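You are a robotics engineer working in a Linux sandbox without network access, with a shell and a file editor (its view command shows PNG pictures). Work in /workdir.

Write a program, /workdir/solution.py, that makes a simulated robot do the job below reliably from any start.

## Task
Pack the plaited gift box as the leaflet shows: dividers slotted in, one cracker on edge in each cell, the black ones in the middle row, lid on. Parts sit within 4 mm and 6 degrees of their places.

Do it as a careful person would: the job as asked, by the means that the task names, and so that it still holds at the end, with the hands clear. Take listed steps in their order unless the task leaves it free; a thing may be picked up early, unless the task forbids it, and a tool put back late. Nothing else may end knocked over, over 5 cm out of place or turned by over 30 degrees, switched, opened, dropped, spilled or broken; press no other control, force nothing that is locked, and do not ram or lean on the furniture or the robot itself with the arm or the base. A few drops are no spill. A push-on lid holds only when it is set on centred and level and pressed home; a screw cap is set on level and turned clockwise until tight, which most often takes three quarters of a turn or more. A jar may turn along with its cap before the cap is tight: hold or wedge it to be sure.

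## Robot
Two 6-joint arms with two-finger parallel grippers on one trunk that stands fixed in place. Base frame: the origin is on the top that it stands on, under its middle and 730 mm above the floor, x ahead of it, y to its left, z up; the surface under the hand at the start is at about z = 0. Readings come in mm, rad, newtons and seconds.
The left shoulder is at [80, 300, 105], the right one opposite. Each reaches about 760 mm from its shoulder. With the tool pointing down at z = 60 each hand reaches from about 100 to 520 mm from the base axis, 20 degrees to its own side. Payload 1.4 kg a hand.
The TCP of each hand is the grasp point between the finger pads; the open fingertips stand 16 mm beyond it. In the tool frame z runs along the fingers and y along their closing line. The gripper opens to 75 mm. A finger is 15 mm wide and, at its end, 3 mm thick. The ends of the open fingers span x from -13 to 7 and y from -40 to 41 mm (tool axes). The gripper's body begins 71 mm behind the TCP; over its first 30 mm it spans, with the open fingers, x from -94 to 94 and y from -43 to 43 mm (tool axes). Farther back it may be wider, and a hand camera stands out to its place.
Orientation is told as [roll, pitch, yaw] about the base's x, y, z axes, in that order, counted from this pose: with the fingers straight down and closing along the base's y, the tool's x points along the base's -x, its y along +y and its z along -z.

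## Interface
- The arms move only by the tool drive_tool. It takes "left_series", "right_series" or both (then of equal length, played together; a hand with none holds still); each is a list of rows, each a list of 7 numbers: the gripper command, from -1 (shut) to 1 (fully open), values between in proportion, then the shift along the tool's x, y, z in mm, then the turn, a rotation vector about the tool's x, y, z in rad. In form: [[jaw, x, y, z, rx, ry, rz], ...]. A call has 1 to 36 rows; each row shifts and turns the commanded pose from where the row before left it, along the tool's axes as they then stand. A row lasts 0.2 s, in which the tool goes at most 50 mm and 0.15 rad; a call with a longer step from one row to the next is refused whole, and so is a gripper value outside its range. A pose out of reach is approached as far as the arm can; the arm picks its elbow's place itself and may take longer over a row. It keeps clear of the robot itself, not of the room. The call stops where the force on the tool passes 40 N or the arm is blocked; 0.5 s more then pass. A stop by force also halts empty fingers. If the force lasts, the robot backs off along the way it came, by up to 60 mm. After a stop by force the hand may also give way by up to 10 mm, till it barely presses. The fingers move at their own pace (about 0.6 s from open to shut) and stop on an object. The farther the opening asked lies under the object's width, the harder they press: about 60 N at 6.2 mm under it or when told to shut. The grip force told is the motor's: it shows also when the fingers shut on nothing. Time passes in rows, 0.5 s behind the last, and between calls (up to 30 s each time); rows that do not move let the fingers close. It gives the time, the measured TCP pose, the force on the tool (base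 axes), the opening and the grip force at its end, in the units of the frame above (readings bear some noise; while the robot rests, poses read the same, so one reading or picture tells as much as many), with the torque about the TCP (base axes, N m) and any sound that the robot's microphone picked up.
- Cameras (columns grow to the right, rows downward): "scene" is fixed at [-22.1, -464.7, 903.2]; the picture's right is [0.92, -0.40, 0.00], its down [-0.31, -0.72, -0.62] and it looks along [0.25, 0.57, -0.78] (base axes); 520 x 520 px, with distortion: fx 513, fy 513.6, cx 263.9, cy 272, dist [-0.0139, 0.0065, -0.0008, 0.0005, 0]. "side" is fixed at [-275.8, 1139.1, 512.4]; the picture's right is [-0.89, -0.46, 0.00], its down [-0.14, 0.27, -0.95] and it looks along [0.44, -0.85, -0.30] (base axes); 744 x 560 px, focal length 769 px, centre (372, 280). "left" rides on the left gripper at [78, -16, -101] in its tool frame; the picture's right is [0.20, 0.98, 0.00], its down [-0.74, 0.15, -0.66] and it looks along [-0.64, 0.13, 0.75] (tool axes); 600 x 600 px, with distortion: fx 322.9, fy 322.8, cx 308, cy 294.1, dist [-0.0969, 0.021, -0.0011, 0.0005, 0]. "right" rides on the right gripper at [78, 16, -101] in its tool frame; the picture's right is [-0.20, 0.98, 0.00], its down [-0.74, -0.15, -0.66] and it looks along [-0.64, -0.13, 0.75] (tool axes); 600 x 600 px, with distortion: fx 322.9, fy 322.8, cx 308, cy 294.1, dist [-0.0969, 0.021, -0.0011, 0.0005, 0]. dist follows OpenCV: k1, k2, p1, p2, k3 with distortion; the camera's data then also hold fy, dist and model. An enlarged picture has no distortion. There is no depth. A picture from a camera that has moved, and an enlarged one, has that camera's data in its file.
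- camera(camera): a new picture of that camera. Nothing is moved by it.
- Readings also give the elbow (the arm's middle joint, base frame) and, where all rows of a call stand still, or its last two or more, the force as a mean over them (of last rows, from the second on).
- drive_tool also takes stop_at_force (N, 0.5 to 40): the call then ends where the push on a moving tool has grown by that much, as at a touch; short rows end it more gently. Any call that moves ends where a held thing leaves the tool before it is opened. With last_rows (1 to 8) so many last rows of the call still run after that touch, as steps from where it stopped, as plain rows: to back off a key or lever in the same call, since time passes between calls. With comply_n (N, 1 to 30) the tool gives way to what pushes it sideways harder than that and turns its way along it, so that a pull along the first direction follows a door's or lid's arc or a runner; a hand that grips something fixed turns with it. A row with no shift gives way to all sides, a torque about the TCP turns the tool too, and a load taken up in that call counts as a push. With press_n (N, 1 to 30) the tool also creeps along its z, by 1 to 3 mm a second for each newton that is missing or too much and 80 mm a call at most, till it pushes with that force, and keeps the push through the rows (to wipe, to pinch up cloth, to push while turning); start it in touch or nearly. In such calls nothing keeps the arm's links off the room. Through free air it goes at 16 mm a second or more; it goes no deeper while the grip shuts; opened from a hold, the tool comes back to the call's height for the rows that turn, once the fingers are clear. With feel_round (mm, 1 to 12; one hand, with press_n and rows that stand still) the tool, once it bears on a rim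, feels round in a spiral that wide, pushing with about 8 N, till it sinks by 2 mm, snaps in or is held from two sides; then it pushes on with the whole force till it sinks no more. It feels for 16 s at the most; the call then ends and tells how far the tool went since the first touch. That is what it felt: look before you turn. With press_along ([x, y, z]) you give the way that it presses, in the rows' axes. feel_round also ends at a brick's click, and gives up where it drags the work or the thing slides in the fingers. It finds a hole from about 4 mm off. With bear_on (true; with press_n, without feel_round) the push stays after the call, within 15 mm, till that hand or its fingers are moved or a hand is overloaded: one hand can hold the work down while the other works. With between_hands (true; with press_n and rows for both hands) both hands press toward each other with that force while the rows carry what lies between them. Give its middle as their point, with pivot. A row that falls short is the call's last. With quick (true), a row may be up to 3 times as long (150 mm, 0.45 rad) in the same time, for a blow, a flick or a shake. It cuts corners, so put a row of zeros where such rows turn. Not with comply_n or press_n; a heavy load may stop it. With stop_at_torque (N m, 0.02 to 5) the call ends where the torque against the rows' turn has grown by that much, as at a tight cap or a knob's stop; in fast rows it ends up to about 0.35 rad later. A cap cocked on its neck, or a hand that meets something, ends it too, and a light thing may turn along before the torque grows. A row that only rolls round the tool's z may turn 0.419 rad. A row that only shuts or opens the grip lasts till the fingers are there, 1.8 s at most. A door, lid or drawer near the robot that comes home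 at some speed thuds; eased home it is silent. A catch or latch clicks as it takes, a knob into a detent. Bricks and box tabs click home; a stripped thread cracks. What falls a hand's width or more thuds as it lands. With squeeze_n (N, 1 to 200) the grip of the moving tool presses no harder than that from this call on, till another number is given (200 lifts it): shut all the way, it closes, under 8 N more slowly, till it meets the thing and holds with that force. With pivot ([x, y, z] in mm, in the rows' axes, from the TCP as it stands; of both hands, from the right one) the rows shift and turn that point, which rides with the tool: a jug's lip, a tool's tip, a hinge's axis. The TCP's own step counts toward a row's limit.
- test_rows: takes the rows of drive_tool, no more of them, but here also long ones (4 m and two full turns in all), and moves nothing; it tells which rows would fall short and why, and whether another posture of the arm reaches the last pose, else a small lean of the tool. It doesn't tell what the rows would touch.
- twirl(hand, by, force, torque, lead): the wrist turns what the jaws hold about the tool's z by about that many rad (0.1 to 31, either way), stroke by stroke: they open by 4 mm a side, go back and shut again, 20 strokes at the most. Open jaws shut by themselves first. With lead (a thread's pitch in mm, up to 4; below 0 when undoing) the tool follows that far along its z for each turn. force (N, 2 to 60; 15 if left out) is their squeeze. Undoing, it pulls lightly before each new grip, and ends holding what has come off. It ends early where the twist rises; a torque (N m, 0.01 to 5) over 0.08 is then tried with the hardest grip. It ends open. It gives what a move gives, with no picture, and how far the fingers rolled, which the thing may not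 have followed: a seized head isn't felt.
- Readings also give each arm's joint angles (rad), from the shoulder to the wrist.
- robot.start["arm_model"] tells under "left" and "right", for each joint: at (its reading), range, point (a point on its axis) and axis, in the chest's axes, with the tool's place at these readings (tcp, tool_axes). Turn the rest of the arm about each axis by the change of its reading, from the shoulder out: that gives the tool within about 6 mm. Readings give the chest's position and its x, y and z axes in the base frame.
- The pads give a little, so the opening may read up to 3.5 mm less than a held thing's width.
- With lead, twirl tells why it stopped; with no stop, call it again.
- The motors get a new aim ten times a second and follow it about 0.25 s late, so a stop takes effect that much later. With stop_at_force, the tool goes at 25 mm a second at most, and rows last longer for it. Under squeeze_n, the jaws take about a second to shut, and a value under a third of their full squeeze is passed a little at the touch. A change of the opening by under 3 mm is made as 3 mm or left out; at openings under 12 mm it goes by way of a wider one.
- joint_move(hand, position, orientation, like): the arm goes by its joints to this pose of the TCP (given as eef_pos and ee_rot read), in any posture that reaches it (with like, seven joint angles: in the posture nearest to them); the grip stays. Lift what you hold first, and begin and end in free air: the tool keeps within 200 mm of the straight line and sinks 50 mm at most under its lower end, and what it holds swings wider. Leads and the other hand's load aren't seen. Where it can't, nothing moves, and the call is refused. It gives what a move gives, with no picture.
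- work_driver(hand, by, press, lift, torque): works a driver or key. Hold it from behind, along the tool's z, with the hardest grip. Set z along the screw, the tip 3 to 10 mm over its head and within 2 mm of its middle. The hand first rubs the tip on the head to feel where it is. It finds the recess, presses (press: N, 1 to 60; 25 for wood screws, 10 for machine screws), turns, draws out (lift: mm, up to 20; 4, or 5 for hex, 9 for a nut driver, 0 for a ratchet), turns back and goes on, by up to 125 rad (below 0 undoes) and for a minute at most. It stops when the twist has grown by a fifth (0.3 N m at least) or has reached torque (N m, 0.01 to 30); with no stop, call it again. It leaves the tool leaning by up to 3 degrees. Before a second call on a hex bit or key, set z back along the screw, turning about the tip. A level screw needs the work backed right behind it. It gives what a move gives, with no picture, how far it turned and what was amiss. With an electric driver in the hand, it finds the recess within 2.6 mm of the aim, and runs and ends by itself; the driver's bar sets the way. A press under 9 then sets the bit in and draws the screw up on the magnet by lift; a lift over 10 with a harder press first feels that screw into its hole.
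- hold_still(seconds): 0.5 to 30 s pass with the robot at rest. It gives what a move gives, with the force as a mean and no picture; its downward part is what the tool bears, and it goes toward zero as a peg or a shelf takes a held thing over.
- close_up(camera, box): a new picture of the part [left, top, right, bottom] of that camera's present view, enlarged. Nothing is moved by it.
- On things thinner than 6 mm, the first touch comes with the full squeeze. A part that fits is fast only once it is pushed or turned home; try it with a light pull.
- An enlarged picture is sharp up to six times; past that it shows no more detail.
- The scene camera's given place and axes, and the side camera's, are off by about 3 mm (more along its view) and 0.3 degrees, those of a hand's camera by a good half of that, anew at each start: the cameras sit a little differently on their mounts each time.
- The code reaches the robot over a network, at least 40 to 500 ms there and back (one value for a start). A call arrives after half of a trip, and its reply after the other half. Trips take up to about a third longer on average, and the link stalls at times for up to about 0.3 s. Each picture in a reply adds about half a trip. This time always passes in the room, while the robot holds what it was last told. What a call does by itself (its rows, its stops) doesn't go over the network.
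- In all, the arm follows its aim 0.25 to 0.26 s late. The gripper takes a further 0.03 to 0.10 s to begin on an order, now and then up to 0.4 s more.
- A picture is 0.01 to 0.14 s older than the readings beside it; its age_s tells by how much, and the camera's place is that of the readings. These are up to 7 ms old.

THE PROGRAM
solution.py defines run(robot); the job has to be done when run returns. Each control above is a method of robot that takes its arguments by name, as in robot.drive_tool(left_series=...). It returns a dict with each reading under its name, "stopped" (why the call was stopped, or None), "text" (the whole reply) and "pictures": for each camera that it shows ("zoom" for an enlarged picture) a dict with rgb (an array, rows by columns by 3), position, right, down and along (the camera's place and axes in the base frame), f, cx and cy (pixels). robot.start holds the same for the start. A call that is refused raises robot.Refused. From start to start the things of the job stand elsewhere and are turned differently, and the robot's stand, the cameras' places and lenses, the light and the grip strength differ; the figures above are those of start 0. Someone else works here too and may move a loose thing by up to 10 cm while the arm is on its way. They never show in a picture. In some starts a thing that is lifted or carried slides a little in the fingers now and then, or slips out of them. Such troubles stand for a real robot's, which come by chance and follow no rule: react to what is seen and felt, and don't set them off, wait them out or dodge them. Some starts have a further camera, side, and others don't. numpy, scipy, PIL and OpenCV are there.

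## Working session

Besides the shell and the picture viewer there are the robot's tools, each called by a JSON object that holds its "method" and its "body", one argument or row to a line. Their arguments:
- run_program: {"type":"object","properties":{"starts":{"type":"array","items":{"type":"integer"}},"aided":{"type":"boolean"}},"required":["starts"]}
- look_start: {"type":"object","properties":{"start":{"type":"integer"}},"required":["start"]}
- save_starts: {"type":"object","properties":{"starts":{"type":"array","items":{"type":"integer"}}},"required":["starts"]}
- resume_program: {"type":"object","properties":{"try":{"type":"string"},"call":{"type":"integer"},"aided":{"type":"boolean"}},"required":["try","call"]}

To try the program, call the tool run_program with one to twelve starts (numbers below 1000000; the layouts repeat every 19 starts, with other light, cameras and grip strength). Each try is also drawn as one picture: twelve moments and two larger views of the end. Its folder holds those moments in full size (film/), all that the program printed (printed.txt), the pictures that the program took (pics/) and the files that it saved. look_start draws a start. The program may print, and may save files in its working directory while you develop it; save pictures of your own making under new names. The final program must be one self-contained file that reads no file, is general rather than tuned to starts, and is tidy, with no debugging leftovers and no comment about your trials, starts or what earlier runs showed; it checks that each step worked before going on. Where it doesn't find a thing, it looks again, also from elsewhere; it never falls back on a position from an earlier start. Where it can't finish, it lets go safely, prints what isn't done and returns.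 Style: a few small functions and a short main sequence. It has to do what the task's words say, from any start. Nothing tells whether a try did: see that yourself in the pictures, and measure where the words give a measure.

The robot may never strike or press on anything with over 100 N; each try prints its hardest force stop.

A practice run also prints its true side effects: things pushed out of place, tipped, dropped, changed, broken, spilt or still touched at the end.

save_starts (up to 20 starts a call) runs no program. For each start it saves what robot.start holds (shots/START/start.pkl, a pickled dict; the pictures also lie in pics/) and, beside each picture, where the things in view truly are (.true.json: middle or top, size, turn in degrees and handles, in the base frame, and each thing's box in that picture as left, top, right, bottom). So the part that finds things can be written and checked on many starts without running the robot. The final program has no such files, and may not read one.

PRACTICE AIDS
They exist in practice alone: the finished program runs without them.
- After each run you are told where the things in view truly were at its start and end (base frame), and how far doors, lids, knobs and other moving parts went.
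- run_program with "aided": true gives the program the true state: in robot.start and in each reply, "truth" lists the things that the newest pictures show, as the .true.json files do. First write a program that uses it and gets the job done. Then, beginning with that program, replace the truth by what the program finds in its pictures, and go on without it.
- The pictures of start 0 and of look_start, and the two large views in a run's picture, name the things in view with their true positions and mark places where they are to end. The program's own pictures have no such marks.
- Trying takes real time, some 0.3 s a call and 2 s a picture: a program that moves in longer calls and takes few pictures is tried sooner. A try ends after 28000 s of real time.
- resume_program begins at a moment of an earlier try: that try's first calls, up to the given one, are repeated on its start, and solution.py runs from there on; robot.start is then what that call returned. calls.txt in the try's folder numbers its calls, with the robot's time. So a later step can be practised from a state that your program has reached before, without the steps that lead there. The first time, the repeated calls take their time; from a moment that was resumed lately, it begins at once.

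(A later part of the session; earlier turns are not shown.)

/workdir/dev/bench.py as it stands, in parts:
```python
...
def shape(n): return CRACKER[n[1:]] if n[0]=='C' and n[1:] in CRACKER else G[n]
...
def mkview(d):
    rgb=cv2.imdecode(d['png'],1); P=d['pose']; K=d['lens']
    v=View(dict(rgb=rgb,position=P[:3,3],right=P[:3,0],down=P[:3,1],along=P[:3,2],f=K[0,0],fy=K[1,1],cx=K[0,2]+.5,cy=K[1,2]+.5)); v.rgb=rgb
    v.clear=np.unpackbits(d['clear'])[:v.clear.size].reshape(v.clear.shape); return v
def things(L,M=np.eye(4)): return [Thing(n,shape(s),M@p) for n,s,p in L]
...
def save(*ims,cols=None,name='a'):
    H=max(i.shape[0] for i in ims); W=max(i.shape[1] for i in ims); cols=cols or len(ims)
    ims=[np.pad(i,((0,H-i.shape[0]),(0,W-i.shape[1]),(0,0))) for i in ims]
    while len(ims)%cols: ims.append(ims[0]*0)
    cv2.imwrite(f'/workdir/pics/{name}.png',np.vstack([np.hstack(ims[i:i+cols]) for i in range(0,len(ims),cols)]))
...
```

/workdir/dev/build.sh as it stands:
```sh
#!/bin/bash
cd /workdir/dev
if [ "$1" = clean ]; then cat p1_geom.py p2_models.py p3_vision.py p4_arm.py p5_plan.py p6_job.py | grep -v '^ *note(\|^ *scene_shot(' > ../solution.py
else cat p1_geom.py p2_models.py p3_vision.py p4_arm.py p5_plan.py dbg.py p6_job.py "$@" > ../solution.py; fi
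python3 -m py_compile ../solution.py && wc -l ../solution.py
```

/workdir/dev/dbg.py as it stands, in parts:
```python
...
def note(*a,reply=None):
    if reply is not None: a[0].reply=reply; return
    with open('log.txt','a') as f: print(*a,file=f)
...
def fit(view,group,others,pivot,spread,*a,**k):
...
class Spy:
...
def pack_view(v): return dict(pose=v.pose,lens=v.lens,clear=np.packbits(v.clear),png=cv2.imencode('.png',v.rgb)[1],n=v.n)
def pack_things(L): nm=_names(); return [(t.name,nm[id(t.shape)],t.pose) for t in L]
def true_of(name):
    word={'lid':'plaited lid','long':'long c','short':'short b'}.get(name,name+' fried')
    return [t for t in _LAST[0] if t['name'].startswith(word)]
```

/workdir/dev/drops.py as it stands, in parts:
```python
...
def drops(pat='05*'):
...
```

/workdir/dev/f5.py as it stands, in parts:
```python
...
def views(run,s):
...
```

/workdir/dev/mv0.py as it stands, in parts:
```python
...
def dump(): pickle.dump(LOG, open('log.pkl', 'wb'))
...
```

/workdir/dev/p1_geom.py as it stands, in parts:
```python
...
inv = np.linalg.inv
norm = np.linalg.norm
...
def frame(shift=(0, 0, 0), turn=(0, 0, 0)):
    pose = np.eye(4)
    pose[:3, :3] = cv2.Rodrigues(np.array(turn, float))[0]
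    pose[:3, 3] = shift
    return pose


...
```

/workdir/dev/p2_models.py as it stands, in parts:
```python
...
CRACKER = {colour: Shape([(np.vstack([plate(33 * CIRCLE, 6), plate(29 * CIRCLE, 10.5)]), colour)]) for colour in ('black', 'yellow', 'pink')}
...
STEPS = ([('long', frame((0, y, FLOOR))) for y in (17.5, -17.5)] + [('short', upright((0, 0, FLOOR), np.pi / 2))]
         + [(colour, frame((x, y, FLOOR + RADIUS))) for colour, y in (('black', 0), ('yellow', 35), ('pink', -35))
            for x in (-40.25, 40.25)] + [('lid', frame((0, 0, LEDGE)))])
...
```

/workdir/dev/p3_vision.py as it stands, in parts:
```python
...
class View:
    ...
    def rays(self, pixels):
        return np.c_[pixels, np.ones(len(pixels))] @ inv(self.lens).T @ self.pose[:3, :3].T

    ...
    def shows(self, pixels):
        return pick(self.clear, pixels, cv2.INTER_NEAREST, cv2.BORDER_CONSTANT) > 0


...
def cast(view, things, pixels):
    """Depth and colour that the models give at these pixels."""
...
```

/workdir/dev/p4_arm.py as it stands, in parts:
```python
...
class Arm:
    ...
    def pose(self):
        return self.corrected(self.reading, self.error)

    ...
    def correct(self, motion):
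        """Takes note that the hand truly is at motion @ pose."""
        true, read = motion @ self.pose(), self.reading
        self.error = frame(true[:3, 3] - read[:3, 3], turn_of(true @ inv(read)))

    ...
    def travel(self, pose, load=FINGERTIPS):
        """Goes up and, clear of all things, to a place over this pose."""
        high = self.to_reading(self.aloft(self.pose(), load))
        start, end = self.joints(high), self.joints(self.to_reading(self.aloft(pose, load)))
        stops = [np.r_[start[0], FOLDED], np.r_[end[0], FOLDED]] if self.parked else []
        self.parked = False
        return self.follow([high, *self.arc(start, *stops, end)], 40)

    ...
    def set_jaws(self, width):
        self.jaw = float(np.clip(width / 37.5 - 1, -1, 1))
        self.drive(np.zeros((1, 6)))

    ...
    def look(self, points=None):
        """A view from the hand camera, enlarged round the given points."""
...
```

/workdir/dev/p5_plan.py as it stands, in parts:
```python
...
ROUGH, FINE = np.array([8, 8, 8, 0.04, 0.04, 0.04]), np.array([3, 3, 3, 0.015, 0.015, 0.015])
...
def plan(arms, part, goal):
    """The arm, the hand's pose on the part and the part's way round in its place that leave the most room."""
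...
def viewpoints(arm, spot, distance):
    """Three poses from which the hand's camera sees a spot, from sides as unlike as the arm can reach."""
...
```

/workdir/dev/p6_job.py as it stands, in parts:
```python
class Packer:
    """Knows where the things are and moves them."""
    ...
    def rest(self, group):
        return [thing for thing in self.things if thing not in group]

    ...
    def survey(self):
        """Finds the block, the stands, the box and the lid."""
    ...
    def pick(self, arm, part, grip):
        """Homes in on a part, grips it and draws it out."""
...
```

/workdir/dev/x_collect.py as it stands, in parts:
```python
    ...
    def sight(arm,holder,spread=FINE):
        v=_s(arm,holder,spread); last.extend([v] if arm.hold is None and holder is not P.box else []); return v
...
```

```bash
cd /workdir/dev; cat dbg.py x_loc.py x_collect.py drops.py t_loc.py; cat patch1.py; cat rep.py
```

```text
# ---- development hooks
import pickle as _pk, time as _tm
np.set_printoptions(precision=1,suppress=True,linewidth=200)
_N=[0]; _ROBOT=[None]
def note(*a,reply=None):
    if reply is not None: a[0].reply=reply; return
    with open('log.txt','a') as f: print(*a,file=f)
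def perr(a,b):
    D=inv(b)@a; return np.r_[D[:3,3],np.degrees(turn_of(D))]
_scan=scan
def scan(view,group,*a,**k):
    fit.quiet=True; r=_scan(view,group,*a,**k); fit.quiet=False
    note('  scan',view.n,group[0].name,[(round(s,2),*g[0].pose[:2,3].round().tolist(),round(np.degrees(yaw_of(g[0].pose)))) for s,g in sorted([(float(s),g) for s,g in r],key=lambda p:-p[0])[:3]]); cv2.imwrite('v%03d.jpg'%view.n,view.draw,[1,85]); return r
_vinit=View.__init__
def _v2(self,p):
    _vinit(self,p); self.rgb=p['rgb']; _N[0]+=1; self.n=_N[0]; self.draw=p['rgb'][:,:,::-1].copy(); self.k=0
View.__init__=_v2
def _names():
    d={id(v):k for k,v in globals().items() if isinstance(v,Shape)}; d.update({id(v):'C'+k for k,v in CRACKER.items()}); return d
_fit=fit
def fit(view,group,others,pivot,spread,*a,**k):
    M,sc=_fit(view,group,others,pivot,spread,*a,**k)
    if getattr(fit,'quiet',False): return M,sc
    if group[0].name=='fingers': note('   fing %03d sc %.2f'%(view.n,sc),M[:3,3]); return M,sc
    D=inv(pivot)@M@pivot; moved=[Thing(t.name,t.shape,M@t.pose) for t in group]
    pts=visible_edges(view,moved,others)[1]
    note('   fit %03d %-14s sc %.2f n %d d'%(view.n,group[0].name[:14],sc,len(pts)),D[:3,3],np.degrees(turn_of(D)))
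    if view.k==0:
        e=cv2.morphologyEx(view.clear,cv2.MORPH_GRADIENT,np.ones((2,2),np.uint8))>0; view.draw[e]=(0,0,255)
    for u in pts: cv2.circle(view.draw,(int(u[0]*16),int(u[1]*16)),12,[(255,255,0),(0,255,0),(255,0,255)][view.k%3],-1,cv2.LINE_AA,4)
    view.k+=1; cv2.imwrite('v%03d.jpg'%view.n,view.draw,[1,85]); nm=_names()
    pk=lambda L:[(t.name,nm[id(t.shape)],t.pose) for t in L]
    _pk.dump(dict(n=view.n,pose=view.pose,lens=view.lens,clear=np.packbits(view.clear),group=pk(group),others=pk(others),pivot=pivot,spread=spread,a=a,k=k,M=M,sc=sc,png=cv2.imencode('.png',view.rgb)[1] if view.k==1 else None),open('fits.pkl','ab'))
    return M,sc
_drive=Arm.drive
def _d2(self,rows,**o):
    try: return _drive(self,rows,**o)
    finally: r=self.reply; s=self.side; note('  %s t%.0f n%d'%(s[0],r['clock'],len(rows)),'sum',np.sum(rows,0)[:3],'at',self.pose()[:3,3],'F',r[s+'_wrist_force'],'op',r[s+'_opening'],r[s+'_grasp_force'],(r['stopped'] or '')[:110],[v for k,v in r.items() if 'sound' in k or 'hear' in k] or '')
Arm.drive=_d2
def truth(robot):
    return robot.camera(camera='scene').get('truth')
def scene_shot(robot,name,P,half=130,cam='scene'):
    p=robot.start['pictures'][cam] if cam in robot.start['pictures'] else None
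    x=(np.array(P)-p['position'])@np.c_[p['right'],p['down'],p['along']]; u=x[:2]/x[2]*p['f']+[p['cx'],p['cy']]; r=half/x[2]*p['f']
    q=robot.close_up(camera=cam,box=[int(np.clip(v,0,520)) for v in (u[0]-r,u[1]-r,u[0]+r,u[1]+r)]); cv2.imwrite(name+'.png',q['pictures']['zoom']['rgb'][:,:,::-1]); return q
_SEEN=[]; _BOX=[None]
_LAST=[[]]
def _tlog(r):
    _LAST[0]=r.get('truth') or []
    T=[t for t in (r.get('truth') or []) if any(w in t['name'] for w in ('divider','cracker','plaited','cooling','slotted'))]
    for t in T:
        if t['name']=='plaited gift box' and _BOX[0] is None: _BOX[0]=np.array(t['centre'])*(1,1,0)
    out=[]
    for t in T:
        key=(t['name'],tuple(t['centre']),t['yaw'],t['tilt'])
        if key in _SEEN: continue
        old=[k for k in _SEEN if k[0]==key[0] and norm(np.subtract(k[1],key[1]))<30]
        for k in old: _SEEN.remove(k)
        _SEEN.append(key); c=np.array(t['centre'])-(_BOX[0] if _BOX[0] is not None else 0)
        out.append('%s(%d,%d,%d)y%d t%d'%(t['name'].split()[0 if 'plaited' not in t['name'] else -1],*c,t['yaw'],t['tilt']))
    out=[o for o in out if int(o.split(',')[2].split(')')[0])<46 or o.startswith('lid')]
    if out: note('      T',' '.join(out))
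class Spy:
    def __init__(s,robot): s.r=robot; s.start=robot.start; s.Refused=robot.Refused; _tlog(robot.start)
    def __getattr__(s,k):
        f=getattr(s.r,k)
        def g(**a):
            r=f(**a)
            if r.get('pictures'): _tlog(r)
            if k=='drive_tool' and ('press_n' in a): note('   TEXT',[l for l in r['text'].split('\n') if not l.startswith(('left_','right_','chest','clock'))])
            return r
        return g

def compare(part,box):
    """truth minus estimate, in the part's axes, relative to the box"""
    word={'lid':'plaited lid','long':'long c','short':'short b'}.get(part.name,part.name+' fried')
    B=[k for k in _SEEN if k[0]=='plaited gift box']
    if not B: return ''
    c=mapped(part.pose,(part.shape.corners.max(0)+part.shape.corners.min(0))/2); off=(np.array(B[-1][1])-box.pose[:3,3])*(1,1,0)
    T=[t for t in _LAST[0] if t['name'].startswith(word)]
    if not T: return ''
    t=min(T,key=lambda t:norm(t['centre']-off-c)); d=(t['centre']-off-c)@part.pose[:3,:3]
    return 'true-est %s y%d t%d'%(d,(t['yaw']+45)%90-45,t['tilt']) if norm(d)<40 else ''

def after_slip(packer,arm,name):
    arm.set_jaws(75); P=arm.pose()[:3,3]; packer.robot.hold_still(seconds=2); arm.park()
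    scene_shot(packer.robot,'slip',P*(1,1,0),200); T=packer.robot.camera(camera='scene')['truth']
    print([(t['centre'],t['yaw'],t['tilt']) for t in T if t['name'].startswith(name) or t['name']=='plaited '+name])

# forced drops (practice only)
_DROP=[None]
_drive3=Arm.drive
def _d3(self,rows,**o):
    if self.hold is not None and _DROP[0] is not None and np.any(rows):
        k=_DROP[0]
        if k<min(len(rows),34):
            _DROP[0]=None
            R=[[self.jaw if i<k else min(1,(self.opening+8)/37.5-1),*map(float,r)] for i,r in enumerate(rows[:k+2])]
            self.read(self.robot.drive_tool(**{self.side+'_series':R})); self.hold=None; note('FORCED DROP',self.pose()[:3,3]); raise Slipped
        _DROP[0]=max(0,k-len(rows))
    return _drive3(self,rows,**o)
Arm.drive=_d3
def pack_view(v): return dict(pose=v.pose,lens=v.lens,clear=np.packbits(v.clear),png=cv2.imencode('.png',v.rgb)[1],n=v.n)
def pack_things(L): nm=_names(); return [(t.name,nm[id(t.shape)],t.pose) for t in L]
def true_of(name):
    word={'lid':'plaited lid','long':'long c','short':'short b'}.get(name,name+' fried')
    return [t for t in _LAST[0] if t['name'].startswith(word)]
def skin(shape, count=400):
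    """Points spread evenly over the shape's hull, and their normals."""
    hull = ConvexHull(shape.corners)
    facets = shape.corners[hull.simplices]
    areas = norm(np.cross(facets[:, 1] - facets[:, 0], facets[:, 2] - facets[:, 0]), axis=1)
    shares = (np.arange(count)[:, None] * (0.8192, 0.6710, 0.5497) + 0.5) % 1
    index = np.searchsorted(np.cumsum(areas) / areas.sum(), shares[:, 0])
    a, b = np.sqrt(shares[:, 1:2]), shares[:, 2:]
    return (1 - a) * facets[index, 0] + a * (1 - b) * facets[index, 1] + a * b * facets[index, 2], hull.equations[index, :3]


def evidence(view, part, others):
    """At half size: how much each pixel speaks for the part and against the known things, and the depth of those."""
    seen = cv2.GaussianBlur(view.colours, (0, 0), BL)[::2, ::2]
    pixels = 2.0 * np.indices(seen.shape[:2])[::-1].reshape(2, -1).T
    depth, known = (values.reshape(seen.shape[:2] + values.shape[1:]) for values in cast(view, others, pixels))
    clear = view.clear[::2, ::2] > 0
    seen = seen - np.median((seen - known)[clear & DESK(view, pixels, depth)], axis=0)

    def unlike(colour):
        off = (seen - colour) * WT
        return np.hypot(norm(off[..., :2], axis=2), np.minimum(off[..., 2], 0) * SH + np.maximum(off[..., 2], 0))

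    own = unlike(part.shape.parts[0][1])
    rest = np.min([unlike(np.roll(known, shift, (0, 1))) for shift in itertools.product((-2, 0, 2), repeat=2)], axis=0)
    return np.float32(np.dstack([np.tanh((np.minimum(rest, LIM) - own) / SC) * clear, np.minimum(depth, 9e3)]))

BL, WT, SH, LIM, SC = 1.5, np.array([1, 1, 1.0]), 0.6, 0.2, 0.05
def DESK(view, pixels, depth):
    r = view.rays(pixels); P = view.pose[:3, 3] + r * (view.pose[2, 3] / np.maximum(-r[:, 2], .01))[:, None]
    return np.isfinite(depth) | ((P[:, 0] > 100) & (P[:, 0] < EASELS) & (norm(P - view.pose[:3, 3], axis=1) < 1.6 * view.pose[2, 3])).reshape(depth.shape)


def hunt(views, part, others, spot, reach):
    """The pose of a part that lies anyhow within reach of a spot, by the outline of its colour in all views, and a score."""
    points, normals = skin(part.shape)
    middle = points.mean(0)
    maps = [evidence(view, part, others) for view in views]
    random = np.random.default_rng(0)

    def rate(turns, places, count):
        axes = turns.as_matrix()
        places[:, 2] = np.maximum(places[:, 2], -(axes[:, 2] @ (part.shape.corners - middle).T).min(1) - 1)
        spots, facing = (points[:count] - middle) @ axes.transpose(0, 2, 1) + places[:, None], normals[:count] @ axes.transpose(0, 2, 1)
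        total = 0
        for view, found in zip(views, maps):
            rays = spots - view.pose[:3, 3]
            depth, pixels = rays @ view.pose[:3, 2], view.pixels(spots)
            like, behind = pick(found, pixels / 2, cv2.INTER_NEAREST, cv2.BORDER_CONSTANT).transpose(2, 0, 1)
            area = (-(facing * rays).sum(2)).clip(0) / norm(rays, axis=2) ** 3 * ((spot - view.pose[:3, 3]) ** 2).sum()
            total = total + (like * area * (depth < behind + 4)).mean(1)
        return 4 * total / len(views)

    places = spot * (1, 1, 0) + random.uniform((-reach, -reach, 0), (reach, reach, 90), (30000, 3))
    turns = Rotation.random(len(places), random)
    scores = rate(turns, places, 30)
    for keep, step, count in zip(np.geomspace(600, 20, 16).astype(int), np.geomspace(10, 0.5, 16), np.geomspace(40, 400, 16).astype(int)):
        best = np.repeat(np.argsort(-scores)[:keep], 8)
        noise = random.normal(size=(len(best), 6)) * step * (np.arange(len(best)) % 8 / 5)[:, None]
        turns, places = Rotation.from_rotvec(noise[:, 3:] / 30) * turns[best], places[best] + noise[:, :3]
        scores = rate(turns, places, count)
    best = scores.argmax()
    return frame(places[best], turns[best].as_rotvec()) @ frame(-middle), scores[best]
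def run(robot):
    robot=Spy(robot); P=Packer(robot); P.survey(); rng=np.random.default_rng(int(robot.start['left_eef_pos'][0]*10)); keep=False
    _s=P.sight; last=[]
    def sight(arm,holder,spread=FINE):
        v=_s(arm,holder,spread); last.extend([v] if arm.hold is None and holder is not P.box else []); return v
    P.sight=sight
    for name,place in STEPS:
        goal=P.box.pose@place
        part=min((t for t in P.things if t.name==name and t not in P.packed),key=lambda t:norm(t.pose[:2,3]-goal[:2,3])); P.packed.append(part)
        old=part.pose
        try:
            arm,grip,way=plan(P.arms,part,goal); note('==',name,arm.side); _DROP[0]=None if keep and name in DIVIDERS else int(rng.integers(4,17))
            P.pick(arm,part,grip); P.place(arm,part,way); continue
        except Slipped: pass
        except Trouble as t: print(name,repr(t)[:30],end=' '); arm.hold=None; arm.set_jaws(50); P.things.remove(part); continue
        _DROP[0]=None; pv=last[-4]
        hand=arm.pose(); arm.set_jaws(75); others=P.rest([part]); views=[]; T={}
        spot=(hand[:3,3]*0.7+old[:3,3]*0.3)*(1,1,0)+(0,0,20)
        for pose in viewpoints(arm,spot,200):
            arm.travel(pose); v=arm.look(); M,sc=fit(v,others,[],frame(v.pose[:3,3]),ROUGH,tries=3)
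            if sc>0.15: arm.correct(inv(M)); v.pose=inv(M)@v.pose
            views.append(dict(pack_view(v),sc=sc)); T.update({tuple(t['centre']):t for t in true_of(name)})
        _pk.dump(dict(name=name,old=old,hand=hand,spot=spot,side=arm.side,views=views,pick=pack_view(pv),others=pack_things(others),part=pack_things([part])[0],truth=list(T.values()),all=robot.camera(camera='scene')['truth'],box=P.box.pose),open('drops.pkl','ab'))
        P.things.remove(part)
from bench import *
import glob
def drops(pat='05*'):
    out=[]
    for fn in sorted(glob.glob(f'/workdir/runs/{pat}/drops.pkl')):
        f=open(fn,'rb')
        while True:
            try: d=pickle.load(f)
            except EOFError: break
            d['run']=fn.split('/')[-2]; d['O']=things(d['others']); d['P']=things([d['part']])[0]
            B=[t for t in d['all'] if t['name']=='plaited gift box']; off=(np.array(B[0]['centre'])-d['box'][:3,3])*(1,1,0) if B else np.zeros(3)
            word={'lid':'plaited lid','long':'long c','short':'short b'}.get(d['name'],d['name']+' fried')
            T={tuple(t['centre']):t for t in d['truth']+[t for t in d['all'] if t['name'].startswith(word)]}.values()
            known=[o.corners().mean(0) for o in d['O'] if o.name==d['name']]; prev=[e for e in out if e['run']==d['run'] and e['name']==d['name'] and e['T']]
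            T=[t for t in T if all(norm(t['centre']-off-k)>12 for k in known) and all(norm(np.subtract(t['centre'],e['T']['centre']))>5 for e in prev)]
            d['T']=min(T,key=lambda t:norm(t['centre']-d['spot'])) if T else None; d['C']=d['T']['centre']-off if T else None; d['prev']=prev
            out.append(d)
    return out
if __name__=='__main__':
    D=drops(); ims=[]
    for i,d in enumerate(D):
        print(i,d['run'][-3:],d['name'],d['C'].round() if d['T'] else None,d['T'] and d['T']['tilt'],'dist',d['T'] and round(norm((d['C']-d['spot'])[:2])),[round(v['sc'],2) for v in d['views']])
        v=mkview(d['views'][0]); im=v.rgb[:,:,::-1].copy()
        if d['T']: cv2.circle(im,tuple(int(x) for x in v.pixels(d['C'])),5,(0,255,0),-1)
        im=cv2.resize(im[:int(im.shape[0]*.62)],(320,198),interpolation=cv2.INTER_AREA); cv2.putText(im,str(i),(4,16),0,.5,(0,255,0),1); ims.append(im)
    save(*ims,cols=5)
from drops import *
exec(open('x_loc.py').read(),G)
for a in sys.argv[2:]: exec(a,G)
D=drops(sys.argv[1]); ims=[]; out=[]
for i,d in enumerate(D):
    if d['name']=='lid': continue
    V=[mkview(v) for v in d['views']]; O=d['O']+[Thing(e['name'],e['P'].shape,e['est']) for e in D[:i] if e['run']==d['run'] and e.get('sc',0)>.2]
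    t=time.time(); P,sc=G['hunt'](V,d['P'],O,d['spot'],250); d['est'],d['sc']=P,sc
    c=mapped(P,(d['P'].shape.corners.max(0)+d['P'].shape.corners.min(0))/2); tilt=np.degrees(np.arccos(abs(P[2,1]))); tt=d['T'] and d['T']['tilt']
    out.append('%d %s %.2f %s t%.0f/%s'%(i,d['name'][:2],sc,(c-d['C']).round().astype(int) if d['T'] else c.round(),tilt,tt and min(tt,180-tt)))
    v=V[0]; e=G['evidence'](v,d['P'],O)[...,0]; im=v.rgb[:,:,::-1].copy(); e=cv2.resize(e,im.shape[1::-1]); im[e>.3]=im[e>.3]//2+np.uint8((120,60,0))
    cv2.polylines(im,[cv2.convexHull(v.pixels(mapped(P,d['P'].shape.corners)).astype(np.int32))],True,(0,255,0),2)
    im=cv2.resize(im[:int(im.shape[0]*.62)],(320,198),interpolation=cv2.INTER_AREA); cv2.putText(im,str(i),(4,16),0,.5,(0,255,0),1); ims.append(im)
print(' | '.join(out),'%.1fs'%(time.time()-t)); save(*ims,cols=5)
import re
def sub(f,a,b,n=1):
    s=open(f).read(); assert a in s,(f,a); open(f,'w').write(s.replace(a,b) if n==0 else s.replace(a,b,n))
import re,sys,numpy as np
np.set_printoptions(precision=1,suppress=True,linewidth=200)
num=lambda s:[float(x) for x in s.split()]
for run in sys.argv[1:]:
    print(run); S=open(f'runs/{run}/log.txt').read().split('\n== ')[1:]
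    for s in S:
        L=s.split('\n'); ol=[num(re.search(r'true-est \[(.*?)\]',l).group(1)) for l in L if l.startswith('OPEN') and 'true-est' in l][1:7]; E=[l for l in L if l.startswith('ERR')]; te=[num(re.search(r'true-est \[(.*?)\]',l).group(1)) for l in E[:6] if 'true-est' in l]
        g=[l for l in L if l.startswith('GRIP')]; a=[l for l in L if l.startswith('AFTER')]
        T=[w for l in L if l.startswith('      T') for w in re.findall(r'(\w+\(.*?\)y\S+ t\d+)',l) if w.startswith(L[0].split()[0])]
        print(' ',L[0].split()[0][:5].ljust(5),L[0].split()[1][0],'n',len(E),'open',np.mean(ol,0) if ol else '',*(['te',np.mean(te,0)] if te and L[0][:4] in('long','shor') else []),'last',np.array(num(re.search(r'\[(.*?)\]',E[-1]).group(1)))[:3] if E else '',T[-1][len(L[0].split()[0]):] if T else '',[l[:150] for l in L if l.startswith('TROUBLE') or 'stopped' in l] or '')
```

```bash
cd /workdir/dev; cat bench.py; ls /workdir/runs | tr '\n' ' '
```

```text
import pickle,sys,time,os
def lib(*files):
    g={'note':lambda *a,**k:None}
    exec(''.join(open('/workdir/dev/'+f).read() for f in files),g); return g
G=lib('p1_geom.py','p2_models.py','p3_vision.py','p4_arm.py','p5_plan.py'); globals().update({k:v for k,v in G.items() if not k.startswith('__')})
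np.set_printoptions(precision=2,suppress=True,linewidth=180)
def shape(n): return CRACKER[n[1:]] if n[0]=='C' and n[1:] in CRACKER else G[n]
def load(run):
    out=[]; f=open(f'/workdir/runs/{run}/fits.pkl','rb'); png={}
    while True:
        try: d=pickle.load(f)
        except EOFError: break
        if d['png'] is not None: png[d['n']]=d['png']
        d['png']=png[d['n']]; d['run']=run; out.append(d)
    return out
def mkview(d):
    rgb=cv2.imdecode(d['png'],1); P=d['pose']; K=d['lens']
    v=View(dict(rgb=rgb,position=P[:3,3],right=P[:3,0],down=P[:3,1],along=P[:3,2],f=K[0,0],fy=K[1,1],cx=K[0,2]+.5,cy=K[1,2]+.5)); v.rgb=rgb
    v.clear=np.unpackbits(d['clear'])[:v.clear.size].reshape(v.clear.shape); return v
def things(L,M=np.eye(4)): return [Thing(n,shape(s),M@p) for n,s,p in L]
def draw(v,group,others=(),im=None,col=(255,255,0)):
    im=v.rgb[:,:,::-1].copy() if im is None else im
    for u in visible_edges(v,group,others)[1]: cv2.circle(im,(int(u[0]*16),int(u[1]*16)),12,col,-1,cv2.LINE_AA,4)
    return im
def save(*ims,cols=None,name='a'):
    H=max(i.shape[0] for i in ims); W=max(i.shape[1] for i in ims); cols=cols or len(ims)
    ims=[np.pad(i,((0,H-i.shape[0]),(0,W-i.shape[1]),(0,0))) for i in ims]
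    while len(ims)%cols: ims.append(ims[0]*0)
    cv2.imwrite(f'/workdir/pics/{name}.png',np.vstack([np.hstack(ims[i:i+cols]) for i in range(0,len(ims),cols)]))
def perr(a,b):
    D=inv(b)@a; return np.r_[D[:3,3],np.degrees(turn_of(D))]
002_start10 003_start2 004_start0 005_start0 006_start0 007_start1007 007_start1008 007_start1009 007_start1010 007_start1011 007_start1012 007_start1013 007_start1014 007_start1015 007_start1016 007_start1017 007_start1018 008_start1019 008_start1020 008_start1021 008_start1022 008_start1023 008_start1024 008_start1025 008_start1027 008_start1028 008_start1031 008_start1032 008_start1041 009_start0 009_start16 009_start2 009_start6 010_start0 010_start16 010_start2 010_start6 011_start6 012_start6 013_start6 014_start6 015_start6 016_start6 017_start2 018_start0 018_start16 018_start2 018_start6 019_start0 019_start16 019_start2 019_start6 020_start0 020_start16 020_start2 021_start0 021_start1 021_start3 021_start4 021_start5 021_start7 021_start8 021_start9 022_start0 023_start6 024_start6 025_start0 025_start1 025_start4 025_start5 025_start7 025_start9 026_start0 026_start1 026_start2 026_start3 026_start4 026_start5 026_start6 026_start7 026_start8 026_start9 027_start8 028_start8 029_start8 030_start100 030_start101 030_start102 030_start103 030_start104 030_start105 030_start106 030_start107 030_start108 030_start109 030_start110 030_start111 031_start110 032_start110 033_start110 034_start110 035_start110 036_start110 037_start110 038_start110 039_start110 040_start110 040_start111 040_start112 040_start113 040_start114 040_start8 041_start112 042_start112 042_start114 043_start110 043_start111 043_start112 043_start8 044_start8 045_start8 046_start8 047_start110 048_start110 049_start110 050_start115 050_start117 050_start120 050_start123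 051_start116 051_start118 051_start119 051_start121 
```

```bash
cd /workdir/runs; grep -l "Slipped" */log.txt | while read f; do d=$(dirname $f); echo "$d: $(head -c 330 $d/printed.txt | tr '\n' ' ')"; done | head -40
```

```text
025_start5: yellow Slipped(); 
025_start7: black Slipped(); pink Trouble('it could not be taken'); 
026_start0: yellow Slipped() [326. 118. 160.]; 
026_start3: long Slipped() [456.  96.  86.]; 
026_start5: long Slipped() [466. 161.  74.]; 
030_start102: pink Slipped() [293. 154. 100.]; [([294.0, 152.0, 39.0], -96.0, 90), ([233.0, -325.0, 38.0], -57.0, 90)] 
030_start105: black Slipped() [143. 146. 107.]; [([140.0, 151.0, 38.0], -58.0, 90), ([229.0, -215.0, 38.0], -120.0, 90)] 
030_start106: lid Slipped() [163. 156. 160.]; [([490.0, -73.0, 36.0], -92.0, 0)] 
030_start107: lid Slipped() [179. 105. 157.]; [([455.0, -263.0, 36.0], -107.0, 0)] 
040_start110: black Slipped() [ 245. -174.   99.]; [([237.0, -179.0, 39.0], -63.0, 94), ([188.0, -597.0, 38.0], -119.0, 90)] 
040_start111: black Slipped() [171. 210. 106.]; [([172.0, 221.0, 39.0], -112.0, 90), ([258.0, -247.0, 38.0], -70.0, 90)] 
040_start112: black Slipped() [184. 238. 111.]; [([181.0, 247.0, 38.0], -94.0, 90), ([228.0, -178.0, 38.0], -93.0, 90)] 
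040_start113: black Slipped() [233.   5. 155.]; [([242.0, 12.0, 44.0], -89.0, 90), ([266.0, -215.0, 38.0], -84.0, 90)] 
040_start8: black Slipped() [232. 207. 102.]; Traceback (most recent call last):   File "solution.py", line 944, in run     packer.pack(name, place)     ~~~~~~~~~~~^^^^^^^^^^^^^   File "solution.py", line 920, in pack     self.pick(arm, part, grip)     ~~~~~~~~~^^^^^^^^^^^^^^^^^   File "solution.py", line 844, in pick     arm.shift((0, 0, 3
043_start110: black Slipped() [ 296. -411.  161.]; [([292.0, -339.0, 43.0], -89.0, 90), ([188.0, -596.0, 39.0], -117.0, 90)] 
043_start112: pink Slipped() [ 177. -171.  107.]; [([253.0, 57.0, 43.0], -90.0, 90)] 
043_start8: black Slipped() [226. 201. 102.]; [([233.0, 200.0, 39.0], -122.0, 90), ([258.0, -221.0, 38.0], -106.0, 90)] 
```

```bash
cd /workdir/runs; ls 026_start3; for r in 025_start5 025_start7 026_start0 026_start3 026_start5 043_start112 030_start106; do echo "== $r"; grep -n -B7 "TROUBLE.*Slipped" $r/log.txt | grep -v "fit \|fing" | cut -c1-220 | tail -4; done; cat 026_start3/printed.txt | cut -c1-600
```

```text
calls.txt
end.png
film
film.png
fits.pkl
log.txt
pics
printed.txt
solution.py
v001.jpg
v002.jpg
v003.jpg
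v004.jpg
v005.jpg
v006.jpg
v007.jpg
v008.jpg
== 025_start5
709-  r t417 n1 sum [0. 0. 0.] at [ 310.1 -315.2   67.7] F [0.4, 1.0, -0.5] op 22.9 5.5  
710-  r t419 n5 sum [ -7.   -0.5 -34.3] at [ 309.5 -314.5   99.1] F [1.1, 0.0, -0.1] op 21.8 0.0 stopped in row 5 (right hand): the held thing left the tool; the commanded pose is now the measured one 
711-      T pink(-91,-212,39)y-95 t90 yellow(21,-224,38)y-95 t90
712:TROUBLE yellow Slipped() [('yellow fried cracker', [325.0, -41.0, 43.0], -90.0, 90), ('yellow fried cracker', [311.0, -304.0, 38.0], -95.0, 90)]
== 025_start7
429-  r t297 n5 sum [ -8.9  -0.2 -33.9] at [ 271.5 -288.4  103.8] F [-0.3, -0.2, -0.4] op 22.8 4.5  
430-  r t299 n23 sum [-66.3 105.9 -52.5] at [ 270.8 -275.6  159. ] F [-1.8, -0.1, -1.8] op 22.0 0.1 stopped in row 5 (right hand): the held thing left the tool; the commanded pose is now the measured one 
431-      T pink(-58,-246,39)y-57 t96 yellow(37,-183,39)y-57 t90
432:TROUBLE black Slipped() [('black fried cracker', [288.0, -40.0, 43.0], -90.0, 90), ('black fried cracker', [264.0, -301.0, 49.0], -59.0, 151)]
== 026_start0
592-  l t347 n1 sum [0. 0. 0.] at [204.7 259.8  70. ] F [-0.7, -1.3, 0.4] op 22.8 5.3  
593-  l t349 n5 sum [ -4.4  -1.8 -34.7] at [205.6 259.8 102.2] F [-0.9, -0.7, -0.6] op 22.8 4.7  
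594-  l t351 n10 sum [-168.4   98.5  -34.9] at [325.7 118.1 160.3] F [-1.0, 1.5, -0.1] op 22.0 0.1 stopped in row 10 (left hand): the held thing left the tool; the commanded pose is now the measured one 
595:TROUBLE yellow Slipped()
== 026_start3
37-GRIP [ 1.3 -0.2 -3.  -0.2 -0.3  0.2] mount [ 0.1 -0.1  1.8] 7
38-  l t80 n1 sum [0. 0. 0.] at [456.   98.1  50.3] F [0.2, 0.1, 0.3] op 2.0 59.1  
39-  l t81 n5 sum [ -8.5   2.8 -33.8] at [456.1  96.4  86.3] F [1.2, -0.6, -0.5] op 2.8 0.0  
40:TROUBLE long Slipped()
== 026_start5
40-GRIP [ 0.6 -0.1  2.2  0.1 -0.2 -0.1] mount [0.8 2.3 1.6] 8
41-  l t80 n1 sum [0. 0. 0.] at [466.2 160.1  43. ] F [0.0, 0.3, 0.1] op 2.1 52.0  
42-  l t81 n5 sum [ -9.6  -2.4 -33.6] at [465.7 160.9  73.5] F [-0.1, -0.4, -0.6] op 2.7 0.1  
43:TROUBLE long Slipped()
== 043_start112
1167-SLACK 22.7 0.0
1168-SLACK 22.7 0.1
1169-  l t884 n5 sum [-11.4  -0.5 -33.1] at [ 176.5 -170.6  107.5] F [-0.6, 1.2, -0.6] op 22.7 0.1  
1170:TROUBLE pink Slipped()
== 030_start106
1130-  r t766 n9 sum [-77.9 185.8 -34.9] at [419.1 -69.9 176.5] F [-0.5, -1.1, -0.1] op 0.0 40.8 stopped in row 5 (right hand): the held thing left the tool; the commanded pose is now the measured one 
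1131:TROUBLE lid Slipped()
long Slipped() [456.  96.  86.]; 
```

```bash
cd /workdir/dev; grep -c "TROUBLE lost" ../runs/0[2-5]*/log.txt | grep -v ":0"; PYTHONPATH=.:$PYTHONPATH python3 t_loc.py '051*'
```

```text
../runs/026_start7/log.txt:1
0 lo 1.29 [ 0  1 -2] t4/90 | 1 lo 266.70 [ 23 265  99] t86/90 | 2 bl 0.77 [ 0  8 -6] t83/90 | 3 bl 0.48 [ 4  3 -4] t79/90 | 4 ye 0.63 [-1  0  3] t6/0 | 5 ye 0.41 [ 3  1 -4] t86/89 | 6 pi 0.55 [-1  6  0] t90/90 | 7 pi 0.84 [-1 -2 -3] t52/57 | 9 lo 1.12 [138   0 132] t67/55 | 10 lo 0.91 [0 1 0] t19/89 | 11 sh 0.81 [2 2 1] t21/72 | 12 bl 0.77 [-1  1 -5] t76/55 | 13 bl 0.62 [ 2 -1 -1] t36/28 | 14 ye 0.45 [ 9 -3 -7] t86/90 | 15 ye 0.53 [ 2 -3  1] t29/23 | 17 lo 1.46 [136  16 111] t72/68 | 18 lo 358.51 [-124  229   84] t79/0 | 19 bl 0.34 [-4  4  4] t14/0 | 20 bl 0.39 [ 2  0 -2] t78/90 | 21 ye 0.33 [ 1  3 -1] t57/66 | 22 ye 0.30 [ 8 -2 -5] t62/90 | 23 pi 0.35 [ 2  2 -6] t15/20 | 25 lo 1.31 [103   8  76] t82/0 | 26 lo 1.55 [ 55  12 132] t67/59 | 27 sh 0.86 [-8  5  2] t5/90 | 28 bl 0.34 [-4  3  4] t14/0 | 29 bl 0.51 [ 2  4 -3] t79/90 | 30 ye 0.18 [  69 -254   27] t62/90 | 31 ye 0.78 [2 8 1] t36/49 | 32 pi 0.26 [ 2 -1 -3] t89/90 | 33 pi 0.00 [-149 -284    2] t81/90 1.9s
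```

View /workdir/pics/a.png

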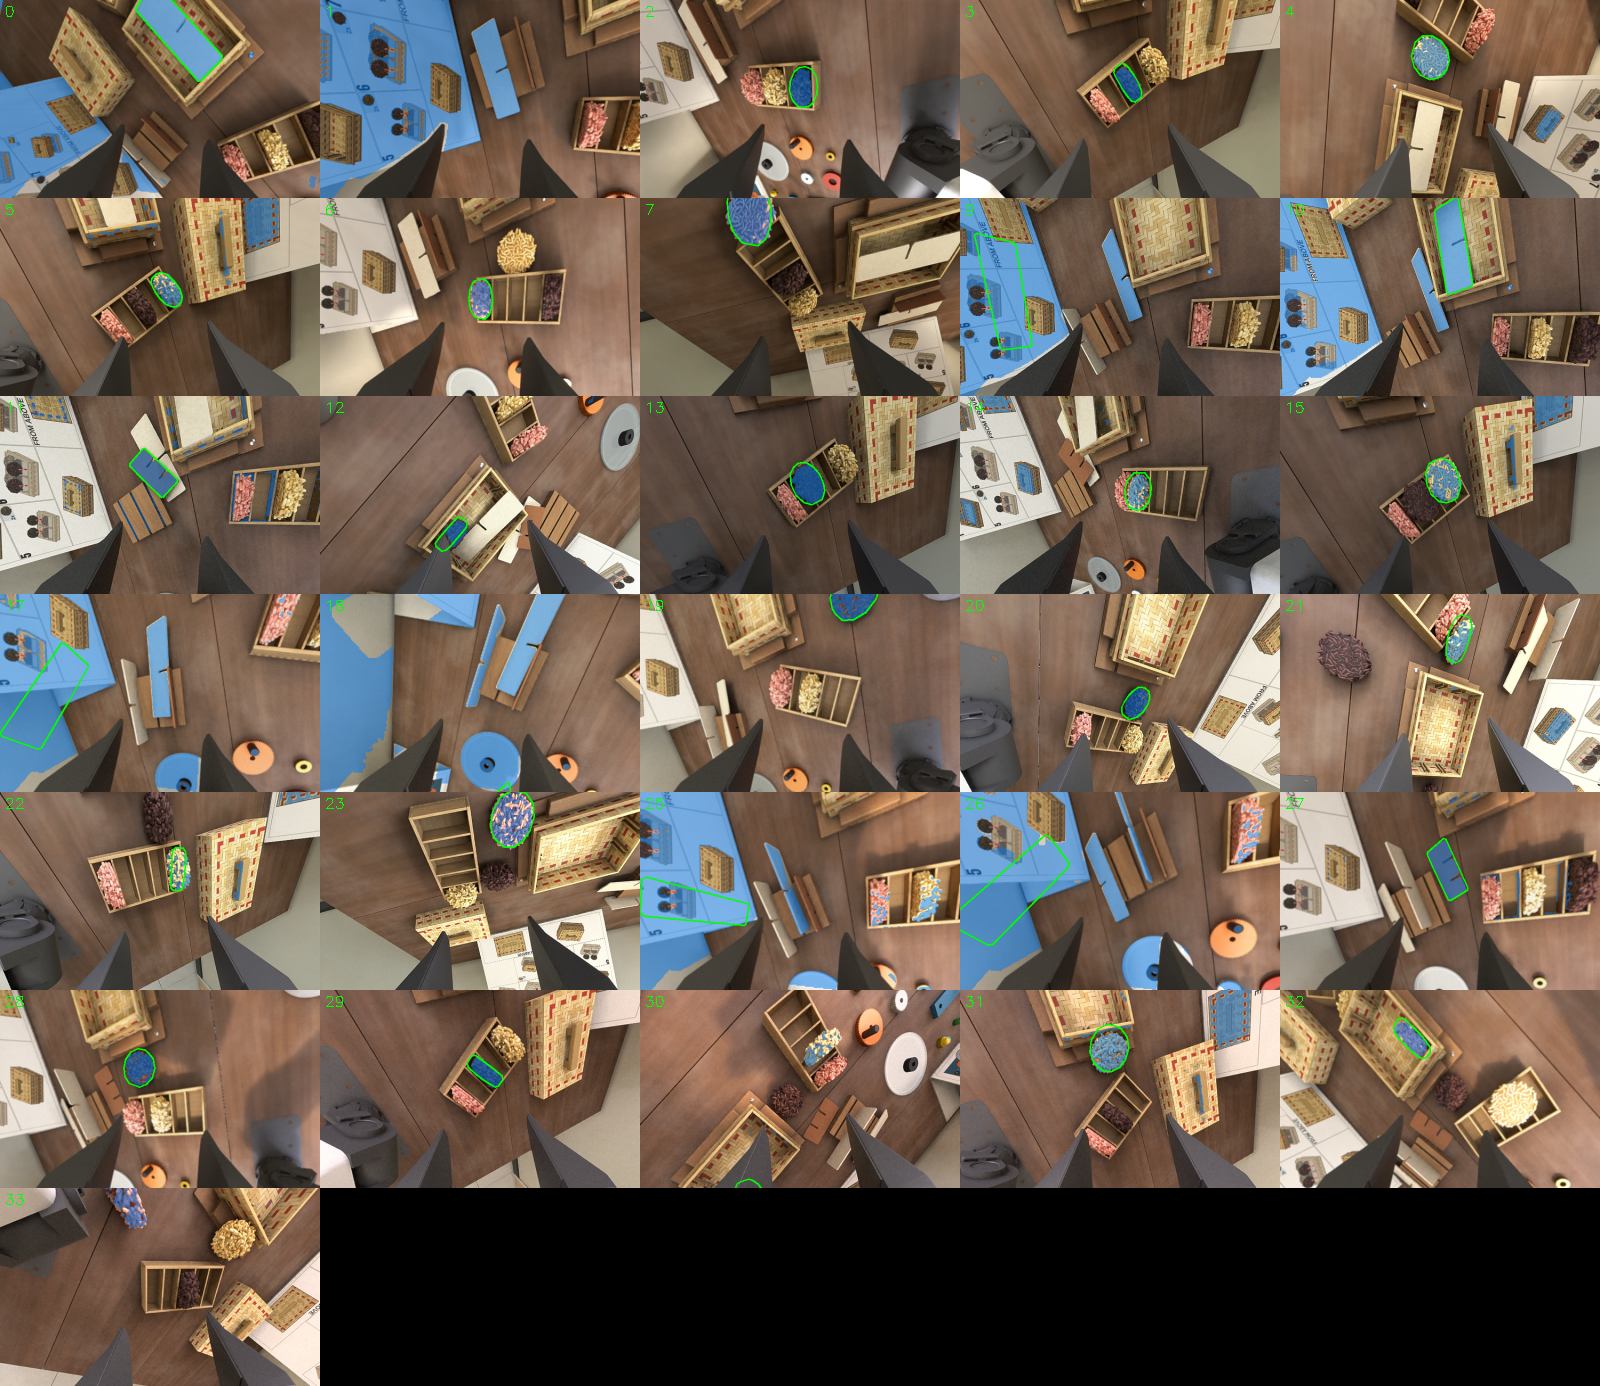

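```bash
cd /workdir/dev; cat > /tmp/s.py <<'E'
from drops import *
D=drops('05[01]*'); print(len(D))
from collections import defaultdict
S=defaultdict(list)
for d in D[::2]:
    v=mkview(d['views'][0]); sc=v.rgb.shape[0]
    px=np.random.default_rng(0).uniform(0,sc,(12000,2))*(1,.62); px=px[v.shows(px)]
    seen=pick(cv2.GaussianBlur(v.colours,(0,0),1.5),px); g=v.colours[...,2]; hp=abs(cv2.GaussianBlur(g,(0,0),.8)-cv2.GaussianBlur(g,(0,0),3)); tex=pick(cv2.medianBlur(cv2.GaussianBlur(hp,(0,0),2),5),px)
    dep,col=cast(v,d['O'],px); r=v.rays(px); P=v.pose[:3,3]+r*(v.pose[2,3]/np.maximum(-r[:,2],.01))[:,None]; desk=np.isinf(dep)&(P[:,0]>100)&(P[:,0]<540)
    off=np.median((seen-col)[desk|np.isfinite(dep)],0); S['off'].append(off[None]); S['table'].append(np.c_[seen-off,tex][desk])
    for t in d['O']:
        m=np.ones(len(px),bool)
        for s in ((0,0),(3,0),(-3,0),(0,3),(0,-3)): m&=np.isfinite(dd:=cast(v,[t],px+s)[0])&(dd<=cast(v,d['O'],px+s)[0]) if m.any() and np.isfinite(cast(v,[t],px[::10])[0]).any() else False
        S[t.name].append(np.c_[seen-off,tex][m])
for k,v in S.items():
    v=np.vstack(v); print(k.ljust(7),len(v),*[np.percentile(v[:,i]*(1 if i<3 else 10),[10,50,90]) for i in range(v.shape[1])])
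print(sc)
ims=[mkview(D[i]['views'][j]).rgb[:int(sc*.6),:,::-1] for i,j in ((len(D)-5,0),(len(D)-13,0))]; save(*[cv2.resize(i,None,fx=700/sc,fy=700/sc) for i in ims])
E
PYTHONPATH=.:$PYTHONPATH python3 /tmp/s.py
```

```text
61
off     31 [-0.04 -0.01  0.03] [-0.09 -0.04 -0.01] [-0.07  0.01  0.04]
table   156565 [0.16 0.24 0.28] [0.16 0.23 0.3 ] [1.05 1.13 1.22] [0.01 0.03 0.23]
block   5577 [0.09 0.29 0.34] [0.18 0.38 0.44] [1.02 1.16 1.28] [0.03 0.19 0.39]
short   512 [0.31 0.39 0.44] [0.22 0.38 0.49] [0.95 1.08 1.16] [0.06 0.18 0.42]
long    1638 [0.09 0.13 0.2 ] [0.16 0.22 0.38] [1.05 1.12 1.23] [0.03 0.12 0.52]
stand   17046 [0.18 0.24 0.33] [0.26 0.38 0.54] [0.98 1.11 1.28] [0.05 0.25 0.57]
black   311 [0.33 0.36 0.4 ] [0.1  0.19 0.39] [0.87 0.93 1.01] [0.15 0.25 0.4 ]
yellow  989 [0.11 0.18 0.26] [0.37 0.5  0.63] [1.19 1.27 1.33] [0.15 0.25 0.37]
pink    2007 [0.26 0.44 0.54] [0.14 0.2  0.29] [1.11 1.21 1.28] [0.17 0.26 0.41]
box     18808 [0.08 0.19 0.34] [0.19 0.39 0.5 ] [1.06 1.21 1.33] [0.06 0.19 0.44]
jig     6893 [0.25 0.29 0.33] [0.27 0.34 0.41] [1.01 1.13 1.19] [0.03 0.12 0.29]
lid     7824 [0.08 0.16 0.32] [0.29 0.38 0.47] [1.15 1.27 1.33] [0.07 0.15 0.38]
600
```

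View /workdir/pics/a.png

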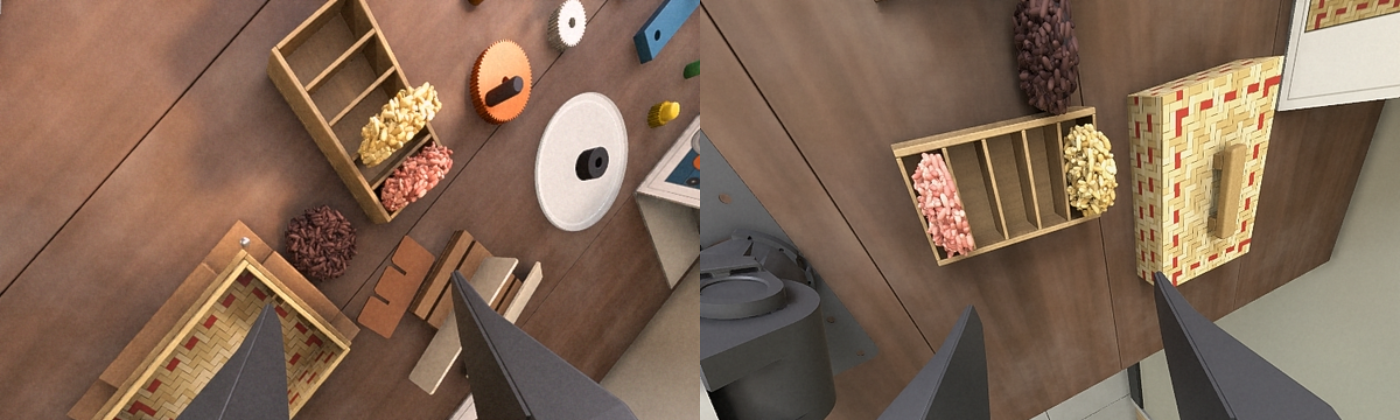

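```bash
cd /workdir/dev; cat > x_collect2.py <<'E'
def run(robot):
    robot=Spy(robot); P=Packer(robot); P.survey(); rng=np.random.default_rng(int(robot.start['left_eef_pos'][0]*10))
    for name,place in STEPS[:-1]:
        goal=P.box.pose@place@frame((rng.uniform(-3.5,3.5)*(name in CRACKER),0,0)); kind='put'
        part=min((t for t in P.things if t.name==name and t not in P.packed),key=lambda t:norm(t.pose[:2,3]-goal[:2,3])); P.packed.append(part)
        old=part.pose
        try:
            arm,grip,way=plan(P.arms,part,goal); note('==',name,arm.side)
            P.pick(arm,part,grip); P.place(arm,part,way)
        except Slipped: kind='slip'; print(name,'slip',end=' ')
        except Trouble as t: print(name,repr(t)[:30],end=' '); arm.hold=None; arm.set_jaws(50); P.things.remove(part); continue
        hand=arm.pose(); arm.set_jaws(75); others=P.rest([part]); views=[]; T={}
        spot=hand[:3,3]*(1,1,0)+(0,0,20) if kind=='slip' else goal[:3,3]*(1,1,0)+(0,0,45)
        for pose in viewpoints(arm,spot,200 if kind=='slip' else 130):
            arm.travel(pose); v=arm.look(); M,sc=fit(v,others,[],frame(v.pose[:3,3]),ROUGH,tries=3)
            if sc>0.15: arm.correct(inv(M)); v.pose=inv(M)@v.pose
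            if kind=='put': v=P.sight(arm,P.box)
            views.append(dict(pack_view(v),sc=sc)); T.update({tuple(t['centre']):t for t in true_of(name)})
        _pk.dump(dict(name=name,kind=kind,goal=P.box.pose@place,old=old,hand=hand,spot=spot,side=arm.side,views=views,others=pack_things(others),part=pack_things([part])[0],truth=list(T.values()),all=robot.camera(camera='scene')['truth'],box=P.box.pose),open('drops.pkl','ab'))
        if kind=='slip': P.things.remove(part)
E
./build.sh x_collect2.py
```

```text
1001 ../solution.py
```

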